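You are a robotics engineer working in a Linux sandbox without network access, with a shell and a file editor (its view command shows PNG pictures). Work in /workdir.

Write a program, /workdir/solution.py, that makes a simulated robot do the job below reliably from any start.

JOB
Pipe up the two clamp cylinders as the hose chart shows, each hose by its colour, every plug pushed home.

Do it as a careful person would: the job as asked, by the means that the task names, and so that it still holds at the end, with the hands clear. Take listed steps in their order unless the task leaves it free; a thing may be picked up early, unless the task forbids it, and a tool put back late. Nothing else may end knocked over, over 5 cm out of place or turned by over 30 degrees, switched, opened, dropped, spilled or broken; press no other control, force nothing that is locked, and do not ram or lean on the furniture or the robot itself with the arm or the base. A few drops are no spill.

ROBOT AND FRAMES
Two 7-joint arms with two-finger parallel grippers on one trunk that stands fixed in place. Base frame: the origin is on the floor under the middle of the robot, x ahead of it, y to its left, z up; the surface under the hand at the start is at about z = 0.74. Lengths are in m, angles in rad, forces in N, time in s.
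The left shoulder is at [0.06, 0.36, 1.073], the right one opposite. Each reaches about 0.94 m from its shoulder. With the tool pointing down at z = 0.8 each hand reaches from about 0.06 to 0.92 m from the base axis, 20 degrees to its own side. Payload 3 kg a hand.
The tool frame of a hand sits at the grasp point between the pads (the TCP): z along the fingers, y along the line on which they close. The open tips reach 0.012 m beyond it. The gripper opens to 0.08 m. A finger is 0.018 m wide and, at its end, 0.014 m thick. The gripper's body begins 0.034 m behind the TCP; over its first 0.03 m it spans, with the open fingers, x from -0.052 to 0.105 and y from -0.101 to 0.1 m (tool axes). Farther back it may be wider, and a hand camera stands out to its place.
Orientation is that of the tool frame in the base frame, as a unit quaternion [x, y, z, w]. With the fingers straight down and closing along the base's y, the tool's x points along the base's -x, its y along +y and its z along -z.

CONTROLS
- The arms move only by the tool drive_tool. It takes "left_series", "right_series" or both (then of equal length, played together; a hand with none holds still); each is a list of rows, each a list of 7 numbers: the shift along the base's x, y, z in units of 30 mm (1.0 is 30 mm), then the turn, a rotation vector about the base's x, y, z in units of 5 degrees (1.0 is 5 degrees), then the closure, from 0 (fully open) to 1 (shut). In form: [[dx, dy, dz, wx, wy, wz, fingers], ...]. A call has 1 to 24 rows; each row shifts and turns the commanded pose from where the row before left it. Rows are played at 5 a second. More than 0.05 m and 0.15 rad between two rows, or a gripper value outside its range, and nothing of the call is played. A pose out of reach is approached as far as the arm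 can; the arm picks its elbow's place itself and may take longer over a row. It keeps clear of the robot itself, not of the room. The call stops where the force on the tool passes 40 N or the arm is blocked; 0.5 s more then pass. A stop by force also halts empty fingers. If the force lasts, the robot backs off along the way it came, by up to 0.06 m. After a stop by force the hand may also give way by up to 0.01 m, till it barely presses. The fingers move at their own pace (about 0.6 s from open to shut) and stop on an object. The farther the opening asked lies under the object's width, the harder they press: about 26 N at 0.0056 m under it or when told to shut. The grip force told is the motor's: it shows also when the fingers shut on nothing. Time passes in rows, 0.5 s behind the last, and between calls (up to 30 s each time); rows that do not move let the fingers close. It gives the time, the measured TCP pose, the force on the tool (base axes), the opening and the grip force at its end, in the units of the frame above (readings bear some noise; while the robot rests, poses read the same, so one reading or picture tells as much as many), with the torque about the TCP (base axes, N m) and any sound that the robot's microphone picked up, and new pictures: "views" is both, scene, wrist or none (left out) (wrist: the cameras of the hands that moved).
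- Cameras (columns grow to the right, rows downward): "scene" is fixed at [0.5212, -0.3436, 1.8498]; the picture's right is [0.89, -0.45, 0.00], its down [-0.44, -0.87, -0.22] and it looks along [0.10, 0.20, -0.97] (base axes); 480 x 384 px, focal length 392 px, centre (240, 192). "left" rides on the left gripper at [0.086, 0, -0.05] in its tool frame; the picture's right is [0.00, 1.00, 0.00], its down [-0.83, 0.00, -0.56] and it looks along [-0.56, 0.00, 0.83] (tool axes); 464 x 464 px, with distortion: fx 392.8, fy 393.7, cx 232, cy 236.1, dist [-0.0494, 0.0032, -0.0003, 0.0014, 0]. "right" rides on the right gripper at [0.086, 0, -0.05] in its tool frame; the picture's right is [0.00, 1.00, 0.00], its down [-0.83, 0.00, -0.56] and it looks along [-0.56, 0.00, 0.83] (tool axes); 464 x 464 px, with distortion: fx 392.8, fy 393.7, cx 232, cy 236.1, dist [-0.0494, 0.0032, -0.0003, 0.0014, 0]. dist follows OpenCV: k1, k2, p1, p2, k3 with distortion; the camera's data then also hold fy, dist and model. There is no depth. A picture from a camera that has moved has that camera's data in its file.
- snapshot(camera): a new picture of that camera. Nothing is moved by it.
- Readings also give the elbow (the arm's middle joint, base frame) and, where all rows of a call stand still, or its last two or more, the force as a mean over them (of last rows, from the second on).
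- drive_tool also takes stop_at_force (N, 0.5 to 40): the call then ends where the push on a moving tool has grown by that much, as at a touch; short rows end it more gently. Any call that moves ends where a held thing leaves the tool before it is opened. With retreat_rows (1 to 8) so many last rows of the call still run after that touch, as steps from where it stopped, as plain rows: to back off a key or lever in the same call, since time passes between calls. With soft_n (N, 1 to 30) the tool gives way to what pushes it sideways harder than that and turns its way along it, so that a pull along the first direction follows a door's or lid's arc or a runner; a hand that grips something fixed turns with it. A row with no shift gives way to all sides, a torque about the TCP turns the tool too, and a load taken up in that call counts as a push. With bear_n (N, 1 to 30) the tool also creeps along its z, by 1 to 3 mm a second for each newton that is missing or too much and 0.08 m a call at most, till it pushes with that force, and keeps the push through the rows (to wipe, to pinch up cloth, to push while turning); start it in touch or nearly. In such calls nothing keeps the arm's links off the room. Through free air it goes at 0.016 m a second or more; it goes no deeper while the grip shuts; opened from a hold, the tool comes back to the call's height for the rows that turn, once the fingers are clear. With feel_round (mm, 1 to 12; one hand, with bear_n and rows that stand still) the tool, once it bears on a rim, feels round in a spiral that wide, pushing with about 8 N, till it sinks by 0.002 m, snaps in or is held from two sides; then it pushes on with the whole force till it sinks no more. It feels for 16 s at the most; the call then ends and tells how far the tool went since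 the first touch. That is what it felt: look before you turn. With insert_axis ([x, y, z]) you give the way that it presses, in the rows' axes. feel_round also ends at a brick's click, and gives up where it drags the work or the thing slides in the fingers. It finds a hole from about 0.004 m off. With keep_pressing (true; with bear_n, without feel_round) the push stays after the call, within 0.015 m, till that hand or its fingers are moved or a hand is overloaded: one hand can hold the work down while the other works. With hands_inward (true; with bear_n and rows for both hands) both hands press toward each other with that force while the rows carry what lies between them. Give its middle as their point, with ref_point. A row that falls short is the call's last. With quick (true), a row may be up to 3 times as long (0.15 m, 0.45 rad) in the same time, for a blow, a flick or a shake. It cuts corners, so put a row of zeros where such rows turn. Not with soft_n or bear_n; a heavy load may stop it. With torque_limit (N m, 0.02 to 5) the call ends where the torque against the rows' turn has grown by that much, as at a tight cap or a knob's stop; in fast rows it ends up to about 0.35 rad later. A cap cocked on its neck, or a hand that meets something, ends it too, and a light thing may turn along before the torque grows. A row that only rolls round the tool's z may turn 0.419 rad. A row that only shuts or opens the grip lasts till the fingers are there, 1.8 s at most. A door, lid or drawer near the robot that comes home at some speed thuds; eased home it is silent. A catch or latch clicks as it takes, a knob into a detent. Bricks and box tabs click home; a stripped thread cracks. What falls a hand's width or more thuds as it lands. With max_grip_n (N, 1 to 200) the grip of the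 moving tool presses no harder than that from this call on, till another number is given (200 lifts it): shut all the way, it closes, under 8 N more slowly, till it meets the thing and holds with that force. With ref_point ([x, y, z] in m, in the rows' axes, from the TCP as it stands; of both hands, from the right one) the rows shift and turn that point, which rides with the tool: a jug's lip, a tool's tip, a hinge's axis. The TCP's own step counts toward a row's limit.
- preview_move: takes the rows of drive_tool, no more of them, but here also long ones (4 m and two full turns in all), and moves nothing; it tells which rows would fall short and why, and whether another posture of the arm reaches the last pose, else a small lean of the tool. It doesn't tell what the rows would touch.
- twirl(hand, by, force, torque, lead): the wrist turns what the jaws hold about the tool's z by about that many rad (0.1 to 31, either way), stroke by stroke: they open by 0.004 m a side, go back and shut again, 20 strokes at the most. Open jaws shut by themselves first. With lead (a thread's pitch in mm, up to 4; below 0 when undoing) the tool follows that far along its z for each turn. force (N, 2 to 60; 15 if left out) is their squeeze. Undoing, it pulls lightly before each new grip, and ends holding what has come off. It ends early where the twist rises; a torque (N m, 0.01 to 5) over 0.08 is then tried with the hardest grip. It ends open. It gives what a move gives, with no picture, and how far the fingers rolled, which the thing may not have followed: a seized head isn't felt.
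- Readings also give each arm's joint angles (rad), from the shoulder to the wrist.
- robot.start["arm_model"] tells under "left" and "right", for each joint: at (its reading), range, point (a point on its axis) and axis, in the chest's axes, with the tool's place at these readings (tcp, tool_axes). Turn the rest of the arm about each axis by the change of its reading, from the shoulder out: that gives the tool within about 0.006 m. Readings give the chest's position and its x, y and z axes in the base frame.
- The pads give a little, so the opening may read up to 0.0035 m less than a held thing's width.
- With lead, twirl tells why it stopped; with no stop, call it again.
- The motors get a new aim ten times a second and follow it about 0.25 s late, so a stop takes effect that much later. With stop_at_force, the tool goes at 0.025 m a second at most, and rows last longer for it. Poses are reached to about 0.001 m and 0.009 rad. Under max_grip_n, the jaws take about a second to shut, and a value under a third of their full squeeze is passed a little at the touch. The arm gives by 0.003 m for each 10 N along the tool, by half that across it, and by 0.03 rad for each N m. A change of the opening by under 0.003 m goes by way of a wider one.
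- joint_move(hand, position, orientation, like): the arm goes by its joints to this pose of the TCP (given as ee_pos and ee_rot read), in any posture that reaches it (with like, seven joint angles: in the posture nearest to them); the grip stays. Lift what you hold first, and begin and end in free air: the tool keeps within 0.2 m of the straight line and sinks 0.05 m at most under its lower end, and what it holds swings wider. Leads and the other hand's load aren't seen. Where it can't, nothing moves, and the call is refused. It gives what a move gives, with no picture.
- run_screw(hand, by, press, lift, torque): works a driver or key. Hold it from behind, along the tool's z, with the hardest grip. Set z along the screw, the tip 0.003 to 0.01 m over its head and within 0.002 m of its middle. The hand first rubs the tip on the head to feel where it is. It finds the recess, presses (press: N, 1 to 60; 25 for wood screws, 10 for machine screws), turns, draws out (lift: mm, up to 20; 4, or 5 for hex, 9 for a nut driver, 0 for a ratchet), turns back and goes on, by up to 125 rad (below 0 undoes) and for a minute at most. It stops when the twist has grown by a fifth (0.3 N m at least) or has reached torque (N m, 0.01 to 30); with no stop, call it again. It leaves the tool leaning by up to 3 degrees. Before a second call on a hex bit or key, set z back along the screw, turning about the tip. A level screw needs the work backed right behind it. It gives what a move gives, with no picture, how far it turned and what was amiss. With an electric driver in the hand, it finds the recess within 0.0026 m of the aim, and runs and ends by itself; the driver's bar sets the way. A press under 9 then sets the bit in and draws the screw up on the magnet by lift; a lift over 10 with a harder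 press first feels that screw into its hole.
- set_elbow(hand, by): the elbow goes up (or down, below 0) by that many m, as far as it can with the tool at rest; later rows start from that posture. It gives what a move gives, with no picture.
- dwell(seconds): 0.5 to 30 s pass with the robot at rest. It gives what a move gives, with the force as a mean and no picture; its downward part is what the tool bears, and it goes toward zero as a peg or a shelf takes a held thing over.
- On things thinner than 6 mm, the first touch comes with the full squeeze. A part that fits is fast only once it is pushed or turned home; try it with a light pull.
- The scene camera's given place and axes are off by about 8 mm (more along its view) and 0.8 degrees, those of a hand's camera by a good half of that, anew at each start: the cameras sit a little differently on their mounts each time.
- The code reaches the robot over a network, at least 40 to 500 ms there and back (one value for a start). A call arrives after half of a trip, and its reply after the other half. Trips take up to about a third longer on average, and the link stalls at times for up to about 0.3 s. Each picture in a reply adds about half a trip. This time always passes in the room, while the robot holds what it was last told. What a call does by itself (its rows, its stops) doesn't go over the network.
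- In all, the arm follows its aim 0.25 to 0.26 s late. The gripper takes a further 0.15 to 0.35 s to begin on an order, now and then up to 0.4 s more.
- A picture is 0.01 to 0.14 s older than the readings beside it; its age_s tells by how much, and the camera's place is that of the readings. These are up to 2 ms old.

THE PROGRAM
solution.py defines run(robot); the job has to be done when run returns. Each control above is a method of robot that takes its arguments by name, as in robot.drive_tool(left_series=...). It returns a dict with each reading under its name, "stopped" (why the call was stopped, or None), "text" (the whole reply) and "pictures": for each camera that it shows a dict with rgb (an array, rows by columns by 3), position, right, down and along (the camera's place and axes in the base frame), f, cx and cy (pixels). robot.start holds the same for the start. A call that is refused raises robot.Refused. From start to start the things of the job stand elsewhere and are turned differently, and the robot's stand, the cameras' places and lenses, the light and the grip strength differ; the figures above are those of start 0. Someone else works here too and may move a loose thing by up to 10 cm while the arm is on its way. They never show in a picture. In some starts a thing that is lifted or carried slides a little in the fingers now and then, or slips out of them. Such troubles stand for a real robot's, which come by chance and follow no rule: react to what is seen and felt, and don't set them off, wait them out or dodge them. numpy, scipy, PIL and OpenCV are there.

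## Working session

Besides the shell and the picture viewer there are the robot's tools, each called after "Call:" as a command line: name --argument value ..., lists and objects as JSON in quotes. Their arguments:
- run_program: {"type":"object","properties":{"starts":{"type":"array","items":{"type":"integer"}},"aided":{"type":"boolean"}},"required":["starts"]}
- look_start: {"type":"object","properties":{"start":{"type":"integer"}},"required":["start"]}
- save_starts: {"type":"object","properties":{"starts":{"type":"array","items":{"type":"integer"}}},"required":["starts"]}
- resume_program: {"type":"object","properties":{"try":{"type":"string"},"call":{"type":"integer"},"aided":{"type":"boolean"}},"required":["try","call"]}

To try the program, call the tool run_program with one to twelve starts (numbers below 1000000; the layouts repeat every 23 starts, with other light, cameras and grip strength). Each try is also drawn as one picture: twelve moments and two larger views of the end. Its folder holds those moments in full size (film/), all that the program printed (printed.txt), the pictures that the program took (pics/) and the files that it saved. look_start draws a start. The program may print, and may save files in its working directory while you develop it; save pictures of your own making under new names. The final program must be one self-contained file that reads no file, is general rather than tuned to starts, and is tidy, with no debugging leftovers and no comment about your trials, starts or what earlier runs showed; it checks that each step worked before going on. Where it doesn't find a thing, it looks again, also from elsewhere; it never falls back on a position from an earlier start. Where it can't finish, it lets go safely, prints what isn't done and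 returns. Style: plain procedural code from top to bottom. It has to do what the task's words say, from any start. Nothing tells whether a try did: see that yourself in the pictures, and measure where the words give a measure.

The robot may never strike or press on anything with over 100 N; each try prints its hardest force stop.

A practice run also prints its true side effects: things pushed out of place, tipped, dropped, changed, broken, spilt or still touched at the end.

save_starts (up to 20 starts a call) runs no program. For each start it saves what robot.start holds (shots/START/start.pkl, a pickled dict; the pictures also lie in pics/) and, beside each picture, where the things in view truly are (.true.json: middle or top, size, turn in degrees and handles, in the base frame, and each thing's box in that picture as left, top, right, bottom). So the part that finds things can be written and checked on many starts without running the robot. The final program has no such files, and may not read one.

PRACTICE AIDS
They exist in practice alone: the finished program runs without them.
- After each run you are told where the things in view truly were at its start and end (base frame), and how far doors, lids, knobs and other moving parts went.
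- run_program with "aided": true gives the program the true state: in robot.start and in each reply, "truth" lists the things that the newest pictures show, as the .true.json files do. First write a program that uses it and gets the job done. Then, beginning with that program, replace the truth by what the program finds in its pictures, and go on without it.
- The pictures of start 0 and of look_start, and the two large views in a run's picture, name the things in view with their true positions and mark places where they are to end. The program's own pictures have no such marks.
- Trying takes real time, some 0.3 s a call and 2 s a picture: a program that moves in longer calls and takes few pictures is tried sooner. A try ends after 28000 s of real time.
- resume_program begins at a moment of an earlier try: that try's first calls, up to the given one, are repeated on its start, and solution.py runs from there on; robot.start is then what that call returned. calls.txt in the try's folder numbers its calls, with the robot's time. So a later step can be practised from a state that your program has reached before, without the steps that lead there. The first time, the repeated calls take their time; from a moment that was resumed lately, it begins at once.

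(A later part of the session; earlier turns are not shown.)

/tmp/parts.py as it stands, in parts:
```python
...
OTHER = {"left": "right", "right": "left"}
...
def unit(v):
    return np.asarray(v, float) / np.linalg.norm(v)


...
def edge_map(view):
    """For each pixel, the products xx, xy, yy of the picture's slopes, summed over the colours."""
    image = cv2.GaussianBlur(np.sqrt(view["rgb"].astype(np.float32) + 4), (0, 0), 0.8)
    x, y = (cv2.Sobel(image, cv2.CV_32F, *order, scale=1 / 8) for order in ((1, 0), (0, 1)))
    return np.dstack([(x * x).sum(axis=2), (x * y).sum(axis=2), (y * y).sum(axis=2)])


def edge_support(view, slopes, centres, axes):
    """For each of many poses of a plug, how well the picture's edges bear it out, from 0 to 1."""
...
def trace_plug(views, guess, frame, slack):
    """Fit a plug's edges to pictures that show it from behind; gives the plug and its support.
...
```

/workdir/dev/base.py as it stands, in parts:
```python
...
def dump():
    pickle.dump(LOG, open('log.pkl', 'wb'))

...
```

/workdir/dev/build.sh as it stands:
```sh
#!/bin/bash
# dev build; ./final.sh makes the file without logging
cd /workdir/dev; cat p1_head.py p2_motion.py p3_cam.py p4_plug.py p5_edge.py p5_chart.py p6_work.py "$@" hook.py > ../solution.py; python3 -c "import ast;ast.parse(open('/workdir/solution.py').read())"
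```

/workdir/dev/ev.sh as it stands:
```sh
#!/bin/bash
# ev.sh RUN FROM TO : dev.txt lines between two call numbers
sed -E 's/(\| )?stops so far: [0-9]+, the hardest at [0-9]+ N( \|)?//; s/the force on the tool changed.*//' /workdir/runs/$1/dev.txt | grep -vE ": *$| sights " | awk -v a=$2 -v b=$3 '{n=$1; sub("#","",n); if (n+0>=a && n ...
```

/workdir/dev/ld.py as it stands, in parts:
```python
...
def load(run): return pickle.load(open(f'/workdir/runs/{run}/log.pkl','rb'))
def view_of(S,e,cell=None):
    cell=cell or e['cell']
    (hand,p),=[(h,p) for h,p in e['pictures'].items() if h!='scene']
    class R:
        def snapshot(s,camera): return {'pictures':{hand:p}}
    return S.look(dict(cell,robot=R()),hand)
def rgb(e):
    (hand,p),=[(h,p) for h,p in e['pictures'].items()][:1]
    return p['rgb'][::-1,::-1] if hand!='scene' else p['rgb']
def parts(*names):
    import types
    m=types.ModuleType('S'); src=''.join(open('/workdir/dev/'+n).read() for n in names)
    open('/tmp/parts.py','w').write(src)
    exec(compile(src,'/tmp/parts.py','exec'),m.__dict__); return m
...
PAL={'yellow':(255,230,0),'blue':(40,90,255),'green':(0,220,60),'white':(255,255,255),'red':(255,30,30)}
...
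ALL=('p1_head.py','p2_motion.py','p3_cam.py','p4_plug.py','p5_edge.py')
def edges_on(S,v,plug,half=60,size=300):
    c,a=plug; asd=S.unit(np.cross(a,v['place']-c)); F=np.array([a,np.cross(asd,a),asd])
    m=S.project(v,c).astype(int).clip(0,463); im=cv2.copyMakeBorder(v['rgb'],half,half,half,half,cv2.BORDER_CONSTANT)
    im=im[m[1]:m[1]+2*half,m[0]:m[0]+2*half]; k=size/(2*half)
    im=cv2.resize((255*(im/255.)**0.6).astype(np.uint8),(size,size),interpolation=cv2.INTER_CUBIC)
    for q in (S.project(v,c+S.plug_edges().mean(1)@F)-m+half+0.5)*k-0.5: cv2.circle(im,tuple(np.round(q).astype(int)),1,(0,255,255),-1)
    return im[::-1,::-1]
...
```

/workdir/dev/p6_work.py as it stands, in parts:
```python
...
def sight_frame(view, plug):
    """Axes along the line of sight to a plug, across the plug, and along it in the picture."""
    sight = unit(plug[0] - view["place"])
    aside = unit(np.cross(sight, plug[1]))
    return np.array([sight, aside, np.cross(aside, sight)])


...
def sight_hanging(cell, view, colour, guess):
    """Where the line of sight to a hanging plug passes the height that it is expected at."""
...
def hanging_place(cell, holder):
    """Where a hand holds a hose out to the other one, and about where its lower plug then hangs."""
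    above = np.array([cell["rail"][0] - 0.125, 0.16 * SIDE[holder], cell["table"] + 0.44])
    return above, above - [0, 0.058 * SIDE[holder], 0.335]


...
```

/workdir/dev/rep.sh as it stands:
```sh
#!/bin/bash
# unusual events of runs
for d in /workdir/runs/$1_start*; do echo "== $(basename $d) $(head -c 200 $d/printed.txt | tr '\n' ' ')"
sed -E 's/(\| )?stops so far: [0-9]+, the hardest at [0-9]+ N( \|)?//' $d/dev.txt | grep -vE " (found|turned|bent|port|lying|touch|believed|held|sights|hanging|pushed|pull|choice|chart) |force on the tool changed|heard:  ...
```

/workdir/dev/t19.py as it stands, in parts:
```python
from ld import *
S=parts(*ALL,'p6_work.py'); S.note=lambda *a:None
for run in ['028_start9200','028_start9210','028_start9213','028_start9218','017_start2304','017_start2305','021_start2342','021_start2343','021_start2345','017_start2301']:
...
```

View /workdir/runs/030_start11519/film.png

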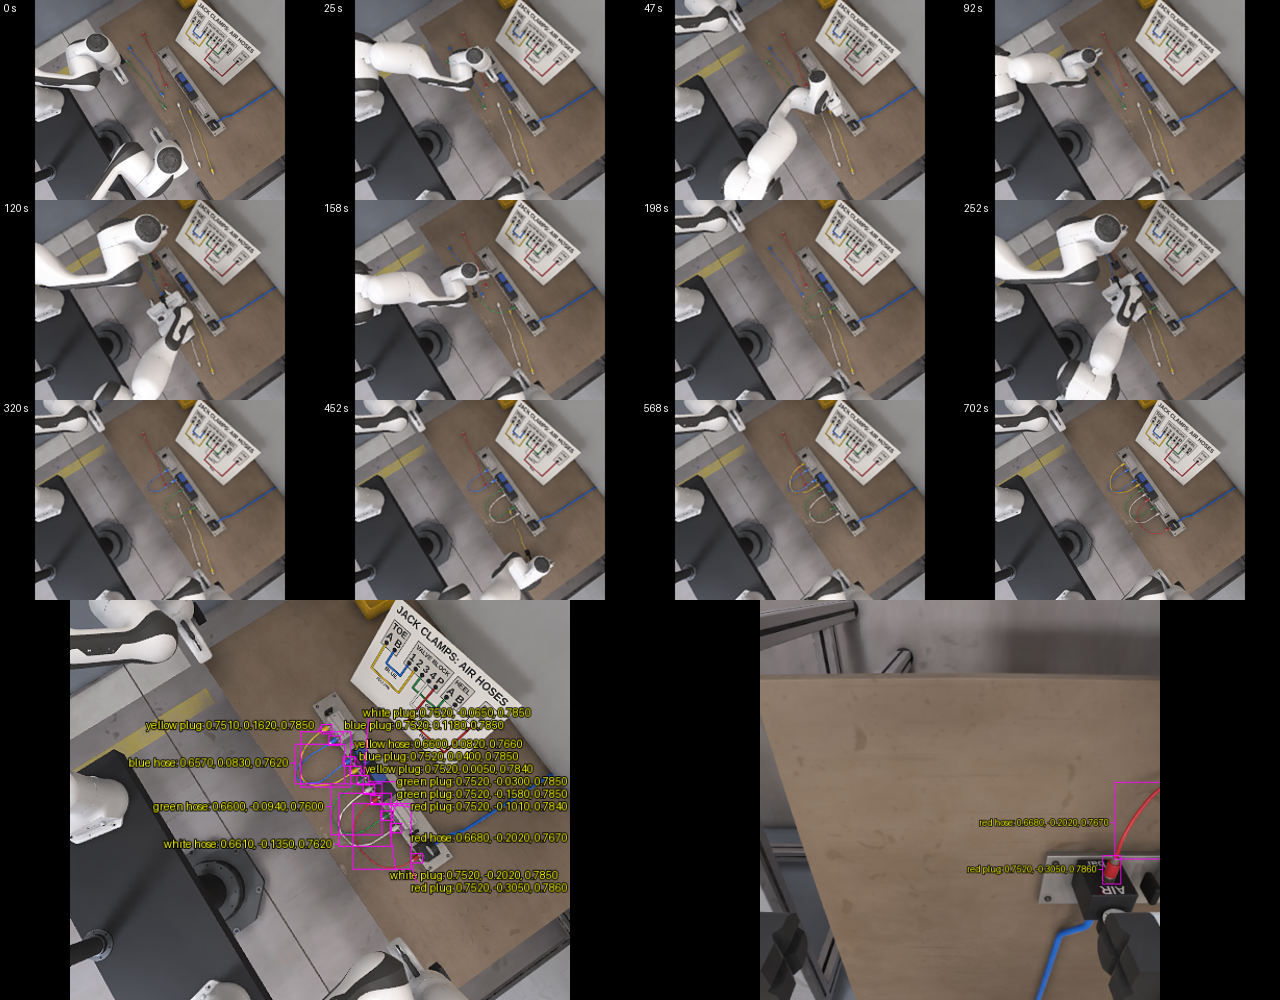

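```bash
cd /workdir; python3 - <<'EOF'
L=[l.split() for l in open('runs/030_start11519/calls.txt')]
prev=0; out=''
for l in L:
    n,t,name=int(l[0]),float(l[1]),l[3]
    if n in (53,120,188,255,324): out+='\n'
    if n>=53: out+=(f' [{n}]' if name=='preview_move' else ' s' if name=='snapshot' else f' {t-prev:.1f}'+('' if name=='drive_tool' else name))
    prev=t
print(out)
EOF
```

```text
 [53] 4.7 s 2.0 s 2.2 0.9 0.9 1.3 2.0 1.5 1.5 4.5 4.9 5.2 5.2 1.3 s s s s 2.1 s 1.8 s 2.9 1.0 0.9 1.5 3.3 [83] 4.1 s 1.8 0.9 0.9 4.3 0.9 0.9 0.9 1.6 1.1 4.0 2.5 [97] 4.3 s 1.9 1.0 0.9 4.1 0.9 1.0 1.3 1.1 4.1 1.7 3.2 s s 2.9 s s 2.9 s s 4.4
 [120] 5.0 s 1.2 s 1.9 0.9 0.9 1.3 1.7 1.5 1.3 4.6 5.0 5.1 5.3 1.3 s s s s 2.0 s 1.8 s 2.8 0.9 0.9 1.7 3.3 [150] 4.2 s 2.0 0.9 0.9 4.4 0.9 0.8 1.0 1.3 1.1 4.3 2.4 [164] 3.5 s 1.9 0.9 0.9 3.7 0.9 0.9 0.9 1.3 1.3 4.8 2.4 3.3 s s 2.1 s s 2.2 s s 3.6
 [188] 4.8 s 1.2 s 1.8 0.9 1.3 1.8 1.3 1.3 7.2 4.3 4.9 5.1 5.1 1.3 s s s s 2.1 s 1.8 s 3.8 0.9 1.7 3.3 [217] 4.1 s 2.2 0.9 0.9 4.5 0.8 0.9 1.0 1.3 1.3 3.1 1.9 [231] 3.6 s 1.7 1.0 0.8 4.1 0.9 0.9 0.9 1.3 1.1 5.1 2.4 3.3 s s 2.2 s s 2.3 s s 4.4
 [255] 5.5 s 1.3 s 1.9 0.9 0.9 1.4 1.7 1.2 1.3 5.8 4.3 4.9 5.2 5.8 1.4 s s s s 2.0 s 1.8 s 3.3 0.9 0.9 1.7 3.3 [286] 4.1 s 1.9 0.8 0.9 4.5 0.9 0.9 0.9 1.2 1.3 3.3 1.9 [300] 3.7 s 1.7 1.1 0.9 4.1 0.9 0.9 0.9 1.3 1.1 4.9 2.4 3.4 s s 2.9 s s 3.0 s s 4.4
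 [324] 4.6 s 1.2 s 2.0 1.0 0.9 1.5 1.7 1.2 1.3 9.6 4.3 5.0 5.1 5.9 2.1 s s s s 2.1 s 1.8 s 3.4 0.9 1.7 4.0 [354] 4.8 s 1.9 0.9 0.9 4.5 1.1 1.0 0.9 1.8 1.0 2.9 1.7 [368] 3.7 s 1.9 0.9 1.0 12.1 0.9 0.8 0.9 1.3 1.1 4.7 1.7 3.4 s s 3.0 s s 2.9 s s 4.4
```

```bash
cd /workdir; ls runs/030_start11519/pics | tail -22 | tr '\n' ' '; python3 - <<'EOF'
import glob,cv2,json,numpy as np
P=sorted(glob.glob('/workdir/runs/030_start11519/pics/*.png'))
ims=[cv2.imread(p)[::-1,::-1] for p in P[-8:-6]]
cv2.imwrite('/workdir/v/a.png',np.hstack(ims))
for p in P[-8:-6]: print(p,json.load(open(p[:-4]+'.json'))['position'])
EOF
```

```text
390_right.json 390_right.png 392_right.json 392_right.png 394_right.json 394_right.png 402_right.json 402_right.png 416_left.json 416_left.png 430_left.json 430_left.png 431_right.json 431_right.png 433_left.json 433_left.png 434_right.json 434_right.png 436_left.json 436_left.png 437_right.json 437_right.png /workdir/runs/030_start11519/pics/402_right.png [0.6249, -0.3026, 0.808]
/workdir/runs/030_start11519/pics/416_left.png [0.6225, -0.0991, 0.8132]
```

View /workdir/v/a.png

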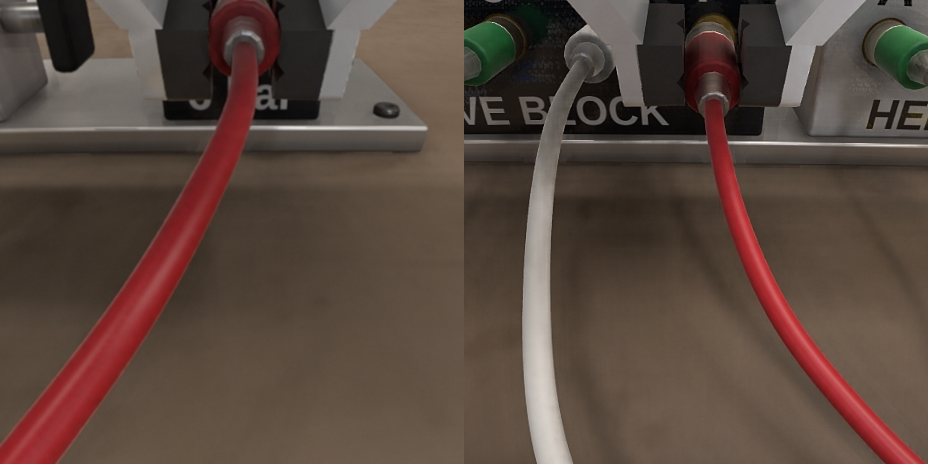

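```bash
cd /workdir/dev; ./build.sh
```

```text
(no output)
```

Call:
run_program --starts '[11519,11500,11509,11510,11518]'

```text
start 11519: the program ran to its end; ended at 685 s after 385 calls; force stops 0; side effects: none; picture: runs/031_start11519/film.png
truly, at the start (base frame, m): blue hose middle [0.646, 0.2, 0.743]; blue plug middle [0.637, 0.385, 0.747], turned 1.0 degrees; blue plug middle [0.644, 0.015, 0.747], turned -179.0 degrees; yellow hose middle [0.686, -0.343, 0.743]; yellow plug middle [0.728, -0.163, 0.747], turned -14.0 degrees; yellow plug middle [0.636, -0.522, 0.747], turned 166.0 degrees; green hose middle [0.601, 0.128, 0.743]; green plug middle [0.579, 0.312, 0.747], turned 5.0 degrees; green plug middle [0.611, -0.057, 0.747], turned -175.0 degrees; white hose middle [0.646, -0.271, 0.743]; white plug middle [0.693, -0.092, 0.747], turned -15.0 degrees; white plug middle [0.595, -0.449, 0.747], turned 165.0 degrees; red hose middle [0.734, 0.23, 0.743]; red plug middle [0.766, 0.413, 0.747], turned -11.0 degrees; red plug middle [0.695, 0.049, 0.747], turned 169.0 degrees
truly, at the end (base frame, m): blue hose middle [0.657, 0.084, 0.762]; blue plug middle [0.752, 0.118, 0.785], turned -90.0 degrees; blue plug middle [0.752, 0.04, 0.785], turned -90.0 degrees; yellow hose middle [0.66, 0.083, 0.766]; yellow plug middle [0.752, 0.162, 0.785], turned -92.0 degrees; yellow plug middle [0.752, 0.005, 0.784], turned -90.0 degrees; green hose middle [0.66, -0.092, 0.76]; green plug middle [0.752, -0.03, 0.785], turned -90.0 degrees; green plug middle [0.752, -0.158, 0.785], turned -90.0 degrees; white hose middle [0.661, -0.135, 0.762]; white plug middle [0.752, -0.065, 0.785], turned -90.0 degrees; white plug middle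 [0.752, -0.202, 0.785], turned -90.0 degrees; red hose middle [0.668, -0.202, 0.766]; red plug middle [0.752, -0.1, 0.784], turned -89.0 degrees; red plug middle [0.752, -0.305, 0.785], turned -90.0 degrees
All five hoses are fitted as the chart shows.
real s 866 pics 105

start 11500: the program ran to its end; ended at 868 s after 429 calls; force stops 0; side effects: none; picture: runs/031_start11500/film.png
truly, at the start (base frame, m): blue hose middle [0.74, 0.148, 0.749]; blue plug middle [0.888, 0.245, 0.747], turned -76.0 degrees; blue plug middle [0.653, -0.008, 0.747], turned 165.0 degrees; yellow hose middle [0.693, -0.386, 0.743]; yellow plug middle [0.726, -0.204, 0.747], turned -11.0 degrees; yellow plug middle [0.652, -0.567, 0.747], turned 169.0 degrees; green hose middle [0.607, 0.201, 0.743]; green plug middle [0.614, 0.386, 0.747], turned -4.0 degrees; green plug middle [0.59, 0.017, 0.747], turned 176.0 degrees; white hose middle [0.649, -0.181, 0.743]; white plug middle [0.626, 0.003, 0.747], turned 7.0 degrees; white plug middle [0.669, -0.365, 0.747], turned -173.0 degrees; red hose middle [0.684, 0.19, 0.743]; red plug middle [0.655, 0.373, 0.747], turned 4.0 degrees; red plug middle [0.706, 0.007, 0.747], turned -173.0 degrees
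truly, at the end (base frame, m): blue hose middle [0.656, 0.032, 0.763]; blue plug middle [0.752, 0.068, 0.785], turned -91.0 degrees; blue plug middle [0.752, -0.01, 0.785], turned -90.0 degrees; yellow hose middle [0.66, 0.033, 0.769]; yellow plug middle [0.752, 0.112, 0.785], turned -90.0 degrees; yellow plug middle [0.752, -0.045, 0.785], turned -90.0 degrees; green hose middle [0.66, -0.144, 0.761]; green plug middle [0.752, -0.08, 0.785], turned -90.0 degrees; green plug middle [0.752, -0.208, 0.785], turned -91.0 degrees; white hose middle [0.661, -0.185, 0.761]; white plug middle [0.752, -0.115, 0.785], turned -89.0 degrees; white plug middle [0.752, -0.252, 0.785], turned -90.0 degrees; red hose middle [0.667, -0.251, 0.77]; red plug middle [0.751, -0.15, 0.785], turned -90.0 degrees; red plug middle [0.752, -0.355, 0.785], turned -91.0 degrees
All five hoses are fitted as the chart shows.
real s 1066 pics 119

start 11509: the program ran to its end; ended at 856 s after 501 calls; force stops 0; side effects: none; picture: runs/031_start11509/film.png
truly, at the start (base frame, m): blue hose middle [0.706, 0.226, 0.745]; blue plug middle [0.787, 0.384, 0.747], turned -22.0 degrees; blue plug middle [0.562, 0.132, 0.748], turned 102.0 degrees; yellow hose middle [0.719, -0.263, 0.743]; yellow plug middle [0.716, -0.078, 0.747], turned 0.0 degrees; yellow plug middle [0.713, -0.448, 0.747], turned 180.0 degrees; green hose middle [0.649, 0.276, 0.743]; green plug middle [0.703, 0.453, 0.747], turned -19.0 degrees; green plug middle [0.585, 0.102, 0.747], turned 162.0 degrees; white hose middle [0.656, -0.193, 0.743]; white plug middle [0.605, -0.015, 0.747], turned 15.0 degrees; white plug middle [0.703, -0.372, 0.747], turned -165.0 degrees; red hose middle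 [0.7, 0.136, 0.746]; red plug middle [0.827, 0.245, 0.757], turned -76.0 degrees; red plug middle [0.664, -0.034, 0.747], turned -176.0 degrees
truly, at the end (base frame, m): blue hose middle [0.663, 0.068, 0.763]; blue plug middle [0.751, 0.118, 0.784], turned -118.0 degrees; blue plug middle [0.752, 0.04, 0.786], turned -91.0 degrees; yellow hose middle [0.661, 0.083, 0.765]; yellow plug middle [0.752, 0.162, 0.785], turned -90.0 degrees; yellow plug middle [0.752, 0.005, 0.785], turned -90.0 degrees; green hose middle [0.66, -0.096, 0.763]; green plug middle [0.752, -0.03, 0.785], turned -89.0 degrees; green plug middle [0.752, -0.158, 0.786], turned -89.0 degrees; white hose middle [0.662, -0.137, 0.76]; white plug middle [0.752, -0.065, 0.784], turned -90.0 degrees; white plug middle [0.752, -0.202, 0.785], turned -89.0 degrees; red hose middle [0.669, -0.203, 0.766]; red plug middle [0.752, -0.1, 0.785], turned -90.0 degrees; red plug middle [0.752, -0.305, 0.785], turned -90.0 degrees
All five hoses are fitted as the chart shows.
real s 1308 pics 159

start 11510: the program ran to its end; ended at 783 s after 410 calls; force stops 0; side effects: none; picture: runs/031_start11510/film.png
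truly, at the start (base frame, m): blue hose middle [0.657, 0.32, 0.744]; blue plug middle [0.649, 0.505, 0.747], turned -4.0 degrees; blue plug middle [0.653, 0.135, 0.747], turned -180.0 degrees; yellow hose middle [0.709, -0.246, 0.743]; yellow plug middle [0.723, -0.061, 0.747], turned -6.0 degrees; green hose middle [0.652, 0.383, 0.743]; green plug middle [0.692, 0.564, 0.747], turned -12.0 degrees; green plug middle [0.608, 0.203, 0.747], turned 169.0 degrees; white hose middle [0.673, -0.096, 0.744]; white plug middle [0.608, 0.077, 0.747], turned 20.0 degrees; white plug middle [0.736, -0.27, 0.747], turned -157.0 degrees; red hose middle [0.75, 0.297, 0.743]; red plug middle [0.765, 0.482, 0.747], turned -6.0 degrees; red plug middle [0.727, 0.113, 0.747], turned 174.0 degrees
truly, at the end (base frame, m): blue hose middle [0.656, 0.182, 0.763]; blue plug middle [0.752, 0.218, 0.785], turned -91.0 degrees; blue plug middle [0.752, 0.14, 0.785], turned -90.0 degrees; yellow hose middle [0.664, 0.184, 0.761]; yellow plug middle [0.752, 0.262, 0.784], turned 86.0 degrees; yellow plug middle [0.752, 0.105, 0.784], turned 94.0 degrees; green hose middle [0.66, 0.008, 0.762]; green plug middle [0.752, 0.07, 0.785], turned -90.0 degrees; green plug middle [0.752, -0.058, 0.785], turned -90.0 degrees; white hose middle [0.661, -0.032, 0.761]; white plug middle [0.752, 0.035, 0.784], turned -89.0 degrees; white plug middle [0.752, -0.102, 0.786], turned -90.0 degrees; red hose middle [0.668, -0.102, 0.767]; red plug middle [0.752, 0.0, 0.784], turned -89.0 degrees; red plug middle [0.752, -0.205, 0.785], turned -90.0 degrees
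All five hoses are fitted as the chart shows.
real s 1075 pics 108

start 11518: the program ran to its end; ended at 886 s after 419 calls; force stops 0; side effects: none; picture: runs/031_start11518/film.png
truly, at the start (base frame, m): blue hose middle [0.693, 0.068, 0.744]; blue plug middle [0.666, 0.252, 0.747], turned 8.0 degrees; blue plug middle [0.735, -0.112, 0.747], turned -157.0 degrees; yellow hose middle [0.694, -0.227, 0.744]; yellow plug middle [0.735, -0.046, 0.747], turned -12.0 degrees; yellow plug middle [0.648, -0.406, 0.747], turned 168.0 degrees; green hose middle [0.633, 0.246, 0.743]; green plug middle [0.628, 0.431, 0.747], turned 0.0 degrees; green plug middle [0.627, 0.061, 0.747], turned 180.0 degrees; white hose middle [0.71, -0.241, 0.743]; white plug middle [0.664, -0.064, 0.747], turned 12.0 degrees; white plug middle [0.707, -0.42, 0.747], turned 162.0 degrees; red hose middle [0.73, 0.198, 0.743]; red plug middle [0.735, 0.383, 0.747], turned -3.0 degrees; red plug middle [0.717, 0.013, 0.747], turned 178.0 degrees
truly, at the end (base frame, m): blue hose middle [0.657, 0.082, 0.761]; blue plug middle [0.752, 0.118, 0.785], turned -90.0 degrees; blue plug middle [0.752, 0.04, 0.785], turned -90.0 degrees; yellow hose middle [0.66, 0.083, 0.766]; yellow plug middle [0.752, 0.162, 0.785], turned -90.0 degrees; yellow plug middle [0.752, 0.005, 0.784], turned -90.0 degrees; green hose middle [0.66, -0.094, 0.761]; green plug middle [0.752, -0.03, 0.785], turned -89.0 degrees; green plug middle [0.751, -0.158, 0.786], turned -90.0 degrees; white hose middle [0.661, -0.136, 0.761]; white plug middle [0.752, -0.065, 0.785], turned -89.0 degrees; white plug middle [0.752, -0.202, 0.784], turned -90.0 degrees; red hose middle [0.667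, -0.201, 0.77]; red plug middle [0.752, -0.1, 0.785], turned -90.0 degrees; red plug middle [0.751, -0.305, 0.785], turned -90.0 degrees
All five hoses are fitted as the chart shows.
real s 1126 pics 113
```

```bash
cd /workdir/dev; cp ../backup/030/solution.py ../solution.py; ./rep.sh 031 170 14; ./ev.sh 031_start11519 352 385 260
```

```text
== 031_start11500 All five hoses are fitted as the chart shows. real s 1066 pics 119 
   #5 t=10.6 drive_tool: left hand out of reach, approached as far as the arm can: row 6 (row 6: the arm is stretched; short by 0.007 m and 0.0 rad)
#61 t=113.3 FAILED white
#62 t=118.4 unwind left [1.183, -0.412, -1.365, 2.278, -0.494, 1.0, 0.11]
#75 t=140.8 NUDGE white [0.6671, -0.3596, 0.7475] [-0.0199, -0.0017, 0.0] 18
== 031_start11509 All five hoses are fitted as the chart shows. real s 1308 pics 159 
#114 t=158.9 RETRY left
#190 t=280.4 unwind left [0.845, -0.141, -1.07, 2.286, -0.148, 0.925, -0.134]
#203 t=295.8 NUDGE red [0.663, -0.0305, 0.7471] [-0.0199, -0.0018, 0.0] 18
#351 t=599.3 unwind right [1.506, 0.316, -1.798, 2.276, 0.375, 0.974, -0.524]
== 031_start11510 All five hoses are fitted as the chart shows. real s 1075 pics 108 
#114 t=210.5 unwind left [0.951, -0.182, -1.168, 2.29, -0.206, 0.935, -0.086]
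#170 t=324.1 MISSED
#172 t=325.1 SLID
== 031_start11518 All five hoses are fitted as the chart shows. real s 1126 pics 113 
#59 t=112.4 NUDGE blue [0.6664, 0.2468, 0.7472] [-0.0199, -0.0018, 0.0] 18
== 031_start11519 All five hoses are fitted as the chart shows. real s 866 pics 105 
   #354 t=636.4 drive_tool: the right tool went since the first touch: [0.0067, 0.0001, 0.0002] | heard: snap | stopped in row 10 (right hand): it sank and bears again, or is held from two sides; the commanded pose is now the measured one
#354 t=636.4 pushed 5 [-0.0176, -0.2751, -0.0005]
#355 t=637.3 pull [2.4, 0.3, -0.2]
#356 t=638.2 pull [7.1, -0.2, -2.1]
#363 t=650.2 port P 0
#364 t=650.2 believed left red q=0.48 c=[-3.1  0.   8.2] a=[-72.   0.  18.]
#364 t=650.2 held left red q=0.49 c=[-4.6  0.8 10.3] a=[-76.   1.  14.]
   #368 t=658.3 drive_tool: the left tool went since the first touch: [0.0067, -0.0002, 0.0007] | heard: snap | stopped in row 10 (left hand): it sank and bears again, or is held from two sides; the commanded pose is now the measured one
#368 t=658.3 pushed 5 [-0.0186, -0.0703, 0.0002]
#369 t=659.2 pull [4.2, -0.8, -0.7]
#370 t=660.1 pull [8.5, -2.6, -1.3]
```

```bash
cd /workdir/dev; ./ev.sh 031_start11509 53 150 200 | cut -c1-200; echo; ./ev.sh 031_start11510 125 178 230; echo; ./ev.sh 028_start9217 188 250 230
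```

```text
#53 t=77.1 choice  {'hand': 'left', 'plug': ([0.605, -0.0196, 0.7471], [-0.2604, 0.9655, 0.0]), 'push': [-0.0, -0.0, 0.0], 'cost': -4.6276, 'inner': True, 'urgency': 14, 'colour': 'white', 'caught': F
#55 t=85.3 found 1 True
#57 t=87.2 lying left white q=0.42 c=[605.3 -15.2 747.1] a=[-16.  74.   3.]
#57 t=87.2 turned 0.0
#62 t=93.3 touch [0.0015, 0.0011, 0.0006]
#78 t=123.7 bent 0.04839999973773956
#78 t=123.7 hanging right white q=0.26 c=[643.3  98.2 843.2] a=[  1.  -0. -89.]
#87 t=132.2 bent 0.04010000079870224
#87 t=132.2 hanging right white q=0.26 c=[643.1  97.6 843.6] a=[  1.  -0. -89.]
#96 t=140.8 bent 0.022099999710917473
#96 t=140.8 hanging right white q=0.30 c=[642.9  97.4 844.9] a=[  1.  -0. -89.]
#105 t=151.0 bent 0.03790000081062317
#105 t=151.0 hanging right white q=0.28 c=[642.5  98.1 844.2] a=[  0.  -0. -90.]
#114 t=158.9 bent 0.04190000146627426
#114 t=158.9 hanging right white q=0.28 c=[642.8  98.5 843.8] a=[  1.  -0. -89.]
#114 t=158.9 RETRY left
#133 t=196.6 bent 0.028200000524520874
#133 t=196.6 hanging right white q=0.29 c=[642.6  98.1 843. ] a=[  1.  -0. -89.]
#142 t=204.8 bent 0.021900000050663948
#142 t=204.8 hanging right white q=0.30 c=[643.8 102.1 838.6] a=[  1.  -0. -89.]

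#127 t=231.7 choice  {'hand': 'right', 'plug': ([0.6937, -0.4218, 0.7474], [0.0873, -0.9962, 0.0]), 'push': [0.0, 0.0, -0.0], 'cost': 0.576, 'inner': False, 'urgency': 0.0, 'colour': 'yellow', 'caught': True}
#129 t=239.4 found 1 True
#131 t=241.1 lying right yellow q=0.57 c=[ 694.9 -422.3  747.4] a=[  5. -85.   0.]
#131 t=241.1 turned 0.0
#136 t=248.7 touch [0.0002, -0.0001, 0.0004]
#152 t=285.6 bent 0.006899999920278788
#152 t=285.6 hanging left yellow q=0.46 c=[ 636.3 -101.6  848.4] a=[ -2.  -0. -88.]
#159 t=302.6 port TOE A 0
#160 t=302.6 believed left yellow q=0.42 c=[-3.   0.   4.3] a=[-72.   0.  18.]
#160 t=302.6 held left yellow q=0.52 c=[-4.9  0.4  9.2] a=[-77.  -0.  13.]
   #164 t=318.1 drive_tool: the left tool went since the first touch: [0.0032, -0.0013, 0.0016] | stopped in row 10 (left hand): it sank and bears again, or is held from two sides; the commanded pose is now the measured one
#164 t=318.1 pushed 13 [-0.0218, 0.1909, 0.0012]
#165 t=319.1 pull [6.4, 0.0, -2.1]
#166 t=320.1 pull [8.6, 0.9, -3.0]
#167 t=321.1 pull [1.0, 1.4, 0.1]
#168 t=322.1 pull [0.1, -0.8, 0.2]
#169 t=323.1 pull [-0.6, -0.5, -0.7]
#170 t=324.1 pull [-0.4, -0.2, -1.1]
#170 t=324.1 MISSED
#172 t=325.1 believed left yellow q=0.41 c=[-3.  -0.   4.3] a=[-72.   0.  18.]
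#172 t=325.1 held left yellow q=0.51 c=[-4.8  0.3  9.1] a=[-76.   0.  14.]
#172 t=325.1 SLID
   #176 t=333.9 drive_tool: the left tool went since the first touch: [0.0065, 0.0003, 0.0005] | heard: snap | stopped in row 10 (left hand): it sank and bears again, or is held from two sides; the commanded pose is now the measur
#176 t=333.9 pushed 5 [-0.0151, 0.1922, -0.0018]
#177 t=335.0 pull [2.4, 1.7, 1.0]
#178 t=336.0 pull [6.5, 1.0, 1.3]

#189 t=327.4 lying left white q=0.45 c=[587.6 -15.9 747.5] a=[-4. 84.  5.]
#189 t=327.4 turned 0.0
#194 t=334.3 touch [0.0004, 0.001, 0.0002]
#210 t=365.9 bent 0.00039999998989515007
#210 t=365.9 hanging right white q=0.49 c=[640.6  96.2 844.7] a=[ -0.   0. -90.]
#217 t=381.7 port HEEL B 0
#218 t=381.7 believed right white q=0.50 c=[-2.2 -0.   3.9] a=[-72.  -0.  18.]
#218 t=381.7 held right white q=0.50 c=[-1.5  0.9  5.1] a=[-72.   0.  18.]
   #222 t=390.0 drive_tool: the right tool went since the first touch: [0.0069, -0.0002, 0.0001] | heard: snap | stopped in row 10 (right hand): it sank and bears again, or is held from two sides; the commanded pose is now the mea
#222 t=390.0 pushed 5 [-0.0155, -0.172, 0.001]
#223 t=390.9 pull [2.3, 1.9, -1.6]
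#224 t=391.8 pull [8.4, 0.4, -2.8]
#231 t=405.1 port 4 0
#232 t=405.1 believed left white q=0.54 c=[-1.1  0.   7.8] a=[-76.   0.  14.]
#232 t=405.1 held left white q=0.56 c=[ 3.5 -0.1  7.1] a=[-73.  -0.  17.]
   #236 t=415.6 drive_tool: the left tool went since the first touch: [0.006, 0.0006, 0.0001] | stopped in row 10 (left hand): it sank and bears again, or is held from two sides; the commanded pose is now the measured one
#236 t=415.6 pushed 13 [-0.0145, -0.0352, -0.0022]
#237 t=416.4 pull [4.5, -1.7, -0.8]
#238 t=417.3 pull [10.5, -4.1, -2.3]
#239 t=418.2 pull [5.3, -3.5, -1.8]
#240 t=419.2 pull [-1.1, -1.1, 1.5]
#241 t=420.1 pull [0.2, 0.6, 0.7]
#242 t=421.0 pull [-0.1, -0.2, -0.1]
#242 t=421.0 MISSED
#244 t=421.9 believed left white q=0.52 c=[-1.1 -0.   7.8] a=[-76.   0.  14.]
#244 t=421.9 held left white q=0.55 c=[ 2.7 -0.6  8. ] a=[-80.  -1.  10.]
#244 t=421.9 SLID
   #246 t=434.1 drive_tool: the left tool went since the first touch: [0.0061, -0.0001, 0.0009] | heard: snap | stopped in row 10 (left hand): it sank and bears again, or is held from two sides; the commanded pose is now the measu
#246 t=434.1 pushed 5 [-0.0156, -0.0355, -0.0029]
#247 t=435.0 pull [4.6, -1.5, 0.3]
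#248 t=435.9 pull [6.5, -1.8, -1.0]
```

```bash
cd /workdir/dev; ./ev.sh 031_start11509 143 182 200 | cut -c1-150; cat > /tmp/v.py <<'EOF'
import sys; sys.path.insert(0,'/workdir/dev')
from ld import *
L=load('031_start11509')
E=[e for e in L if 70<e['n']<=78]
print([(e['n'],e['stack'][1]) for e in E])
ims=[rgb(e) for e in (E[0],E[-2],E[-1])]
cv2.imwrite('/workdir/v/a.png',np.hstack(ims)[...,::-1])
EOF
python3 /tmp/v.py; cat ../runs/0{17,20,21,26,28,31}_*/dev.txt | grep " hanging " | awk '{split($6,a,"="); print $5, a[2]}' | python3 -c "
import sys,collections,numpy as np
D=collections.defaultdict(list)
for l in sys.stdin: c,q=l.split(); D[c].append(float(q))
for c,v in D.items(): print(c,len(v),sorted(v)[:14],np.median(v))"; cat ../runs/0{17,20,21,26,28,31}_*/dev.txt | grep " lying " | awk '{split($6,a,"="); print $5, a[2]}' | python3 -c "
import sys,collections,numpy as np
D=collections.defaultdict(list)
for l in sys.stdin: c,q=l.split(); D[c].append(float(q))
for c,v in D.items(): print(c,len(v),sorted(v)[:8],np.median(v))"
```

```text
#151 t=212.9 bent 0.05609999969601631
#151 t=212.9 hanging right white q=0.26 c=[643.4  99.4 841.8] a=[  0.  -0. -90.]
#160 t=221.0 bent 0.0026000000070780516
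#160 t=221.0 hanging right white q=0.35 c=[643.4 101.1 841. ] a=[  1.  -0. -89.]
#167 t=236.0 port HEEL B 0
#168 t=236.0 believed right white q=0.46 c=[-1.2  0.   4.6] a=[-72.  -0.  18.]
#168 t=236.0 held right white q=0.50 c=[ 4.1 -0.4  2.5] a=[-69.   0.  21.]
   #171 t=243.6 drive_tool: the right tool went since the first touch: [0.0062, 0.0, -0.0001] | heard: snap | stopped in row 10 (right hand): it sank 
#171 t=243.6 pushed 5 [-0.0141, -0.1718, 0.0012]
#172 t=244.3 pull [3.8, 0.2, -2.1]
#173 t=245.3 pull [7.0, 2.2, -1.6]
#180 t=258.2 port 4 0
#181 t=258.2 believed left white q=0.42 c=[-1.4  0.   8.1] a=[-75.   0.  15.]
#181 t=258.2 held left white q=0.44 c=[3.8 0.1 6.6] a=[-82.   0.   8.]
[(71, 'watch_hanging'), (72, 'watch_hanging'), (73, 'watch_hanging'), (74, 'watch_hanging'), (76, 'take_hanging'), (78, 'take_hanging')]Traceback (most recent call last):
  File "<string>", line 4, in <module>
    for l in sys.stdin: c,q=l.split(); D[c].append(float(q))
                        ^^^
ValueError: not enough values to unpack (expected 2, got 1)
Traceback (most recent call last):
  File "<string>", line 4, in <module>
    for l in sys.stdin: c,q=l.split(); D[c].append(float(q))
                        ^^^
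ValueError: not enough values to unpack (expected 2, got 1)
```

View /workdir/v/a.png

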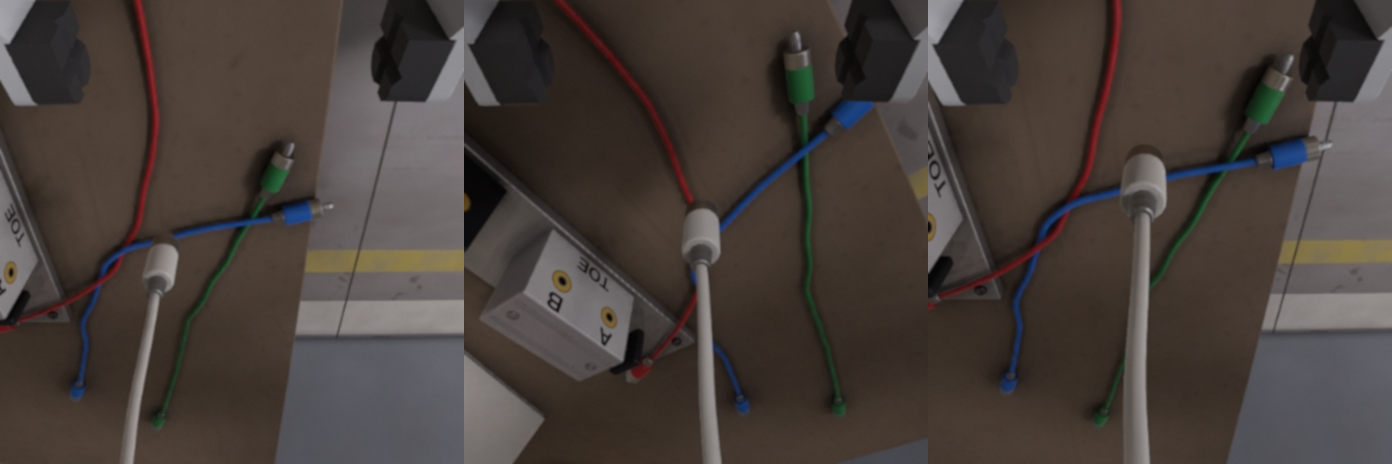

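```bash
cd /workdir/dev; cat > /tmp/v.py <<'EOF'
import sys,re,collections; sys.path.insert(0,'/workdir/dev')
from ld import *
for tag in ('hanging','lying','believed'):
    R=[]
    for f in glob.glob('/workdir/runs/0*/dev.txt'):
        if int(f.split('/')[-2][:3])<14: continue
        for l in open(f):
            m=re.match(r'#(\d+) \S+ %s (\w+) (\w+) q=([\d.]+)'%tag,l)
            if m: R.append((float(m[4]),m[3],f.split('/')[-2].replace('_start','/'),m[1]))
    R.sort(); print(tag,len(R),np.median([r[0] for r in R]),' '.join('%.2f%s:%s'%(r[0],r[1][0],r[2]) for r in R[:22]))
S=parts(*ALL,'p6_work.py'); S.note=lambda *a:None
L=load('031_start11509')
E=[e for e in L if 70<e['n']<=78]
V=[view_of(S,e) for e in (E[0],E[-2],E[-1])]
plug=(np.array([643.3,98.2,843.2])/1000,S.unit([0.02,0,-1]))
ims=[edges_on(S,v,plug,50,300) for v in V]
for v in V:
    fr=S.sight_frame(v,plug); p,q=S.trace_plug([v],plug,fr,[0.001,0.003,0.004,0.25,0.02]); print(round(float(q),2),((p[0]-plug[0])*1000).round(1), S.edge_support(v,S.edge_map(v),plug[0][None],plug[1][None]))
fr=S.sight_frame(V[0],plug)
for sl in ([0.018,0.003,0.004,0.25,0.02],[0.018,0.006,0.008,0.25,0.02],[0.018,0.003,0.004,0.5,0.8]):
    p,q=S.trace_plug(V,plug,fr,sl); print(sl,round(float(q),2),(p[0]*1000).round(1),p[1].round(2))
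cv2.imwrite('/workdir/v/a.png',np.hstack(ims)[...,::-1])
EOF
python3 /tmp/v.py
```

```text
hanging 263 0.5 0.26w:031/11509 0.26w:031/11509 0.26w:031/11509 0.28w:031/11509 0.28w:031/11509 0.29w:031/11509 0.30w:031/11509 0.30w:031/11509 0.35w:031/11509 0.36r:031/11509 0.38g:026/6910 0.40g:022/4614 0.40w:022/4609 0.41g:026/6902 0.41g:029/9202 0.41g:031/11509 0.42g:021/2343 0.42r:026/6908 0.42w:026/6910 0.43b:014/2033 0.43b:031/11509 0.43g:025/2341
lying 297 0.54 0.29w:028/9202 0.31w:028/9202 0.42r:029/9202 0.42w:021/2341 0.42w:021/2343 0.42w:022/4608 0.42w:026/6902 0.42w:031/11509 0.43w:014/2033 0.43w:014/4002 0.43w:022/4608 0.43w:022/4608 0.43w:026/6903 0.43w:026/6917 0.43w:028/9202 0.44g:022/4614 0.44g:031/11509 0.44w:026/6910 0.44w:028/9211 0.44w:028/9213 0.45w:022/4621 0.45w:028/9217
believed 566 0.47 0.21w:022/4609 0.24g:022/4609 0.28r:022/4609 0.30w:028/9212 0.31w:026/6913 0.32b:022/4605 0.32w:014/2033 0.33b:014/23 0.33g:020/2340 0.33g:022/4621 0.33w:022/4614 0.33y:014/5005 0.34b:014/23 0.34g:021/2343 0.34g:022/4614 0.34w:026/6902 0.34y:028/9212 0.35b:028/9209 0.35g:014/23 0.35w:014/5005 0.35y:022/4609 0.35y:028/9202
0.46 [0.4 1.4 1.7] [0.24004234]
0.48 [0.8 1.7 1.5] [0.2655546]
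0.48 [0.1 1.9 0.8] [0.2658346]
[0.018, 0.003, 0.004, 0.25, 0.02] 0.47 [643.5  99.1 845.7] [-0.    0.01 -1.  ]
[0.018, 0.006, 0.008, 0.25, 0.02] 0.47 [643.5  99.1 845.8] [-0.    0.01 -1.  ]
[0.018, 0.003, 0.004, 0.5, 0.8] 0.48 [643.5  99.  846. ] [ 0.01  0.06 -1.  ]
```

View /workdir/v/a.png

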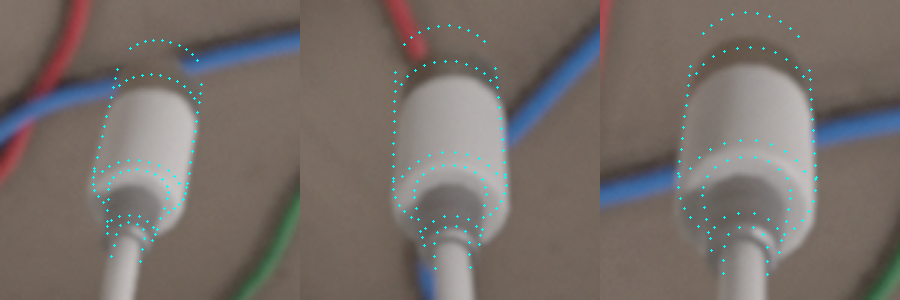

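```bash
cd /workdir/dev; cat > t20.py <<'EOF'
from ld import *
import re
from multiprocessing import Pool
S=parts(*ALL,'p6_work.py'); S.note=lambda *a:None
def one(run):
    L=load(run); out=[]
    notes={int(m[1]):(m[2],m[3],float(m[4])) for l in open(f'/workdir/runs/{run}/dev.txt') for m in [re.match(r'#(\d+) \S+ hanging (\w+) (\w+) q=([\d.]+)',l)] if m}
    for i,e in enumerate(L):
        if e['n'] in notes and e['stack'][1]=='take_hanging':
            hand,colour,q=notes[e['n']]; cell=e['cell']
            if colour!='white' and not ALLC: continue
            W=[view_of(S,x) for x in L[i-5:i-1]]; _,guess=S.hanging_place(cell,S.OTHER[hand])
            places=[S.sight_hanging(cell,v,colour,guess) for v in W]
            if any(p is None for p in places): continue
            k=np.argmin(np.linalg.norm(places-np.mean(places,axis=0),axis=1)); c=places[k]
            V=[W[k],view_of(S,L[i-1]),view_of(S,e)]; fr=S.sight_frame(W[k],(c,-S.UP))
            p,q2=S.trace_plug(V,(c,-S.UP),fr,[0.018,0.004,0.008,0.25,0.02])
            out.append((run,e['n'],colour,q,float(q2),(fr@(p[0]-c))*1000))
    return out
ALLC=True
runs=[r.split('/')[-1] for r in sorted(glob.glob('/workdir/runs/0*_start*')) if r.split('/')[-1][:3] in ('026','028','031')]
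with Pool(2) as p: R=sum(p.map(one,runs),[])
pickle.dump(R,open('/tmp/t20.pkl','wb'))
for c in PAL:
    d=np.array([r[5] for r in R if r[2]==c]); print(c,len(d),'mean',d.mean(0).round(1),'min',d.min(0).round(1),'max',d.max(0).round(1))
for r in R:
    if abs(r[4]-r[3])>0.02: print(r[:4],round(r[4],2),r[5].round(1))
EOF
time python3 t20.py
```

```text
yellow 29 mean [ 4.6 -0.3 -3.3] min [-5.2 -0.9 -4.3] max [12.   0.3 -2.7]
blue 29 mean [ 4.5  0.2 -3.9] min [-6.2 -0.5 -4.6] max [ 9.6  0.9 -2.7]
green 29 mean [ 4.5  0.2 -3.8] min [ 2.4 -0.3 -4.5] max [ 9.9  0.6 -3. ]
white 37 mean [ 4.4  0.2 -4.3] min [-0.2 -2.  -6.5] max [ 8.7  1.8 -0.3]
red 29 mean [ 4.6  0.  -3.7] min [-3.7 -1.1 -4.5] max [ 7.8  0.9 -2.8]
('026_start6902', 78, 'white', 0.47) 0.53 [ 4.9 -1.1 -5.2]
('026_start6903', 210, 'white', 0.45) 0.52 [ 5.2  0.3 -5.2]
('026_start6909', 233, 'white', 0.53) 0.57 [ 3.1  0.4 -4.8]
('026_start6910', 84, 'white', 0.42) 0.53 [ 6.2  0.1 -5.5]
('028_start9217', 210, 'white', 0.49) 0.54 [ 3.6 -0.6 -4.9]
('031_start11500', 117, 'white', 0.5) 0.58 [ 4.9  0.6 -4.9]
('031_start11509', 78, 'white', 0.26) 0.46 [ 4.9 -0.2 -6.4]
('031_start11509', 87, 'white', 0.26) 0.45 [ 4.6 -0.3 -6.5]
('031_start11509', 96, 'white', 0.3) 0.44 [ 2.8 -0.2 -6.3]
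('031_start11509', 105, 'white', 0.28) 0.45 [ 3.2  0.4 -6.5]
('031_start11509', 114, 'white', 0.28) 0.46 [ 4.9  0.4 -6.5]
('031_start11509', 133, 'white', 0.29) 0.45 [ 5.5 -0.4 -6.5]
('031_start11509', 142, 'white', 0.3) 0.47 [ 7.6 -0.7 -6.5]
('031_start11509', 151, 'white', 0.26) 0.45 [ 6.9  0.  -6.5]
('031_start11509', 160, 'white', 0.35) 0.46 [ 5.6  0.2 -6. ]
('031_start11510', 84, 'white', 0.49) 0.53 [ 4.1 -1.2 -5.1]
real	1m43.511s
user	2m53.157s
sys	0m2.284s
```

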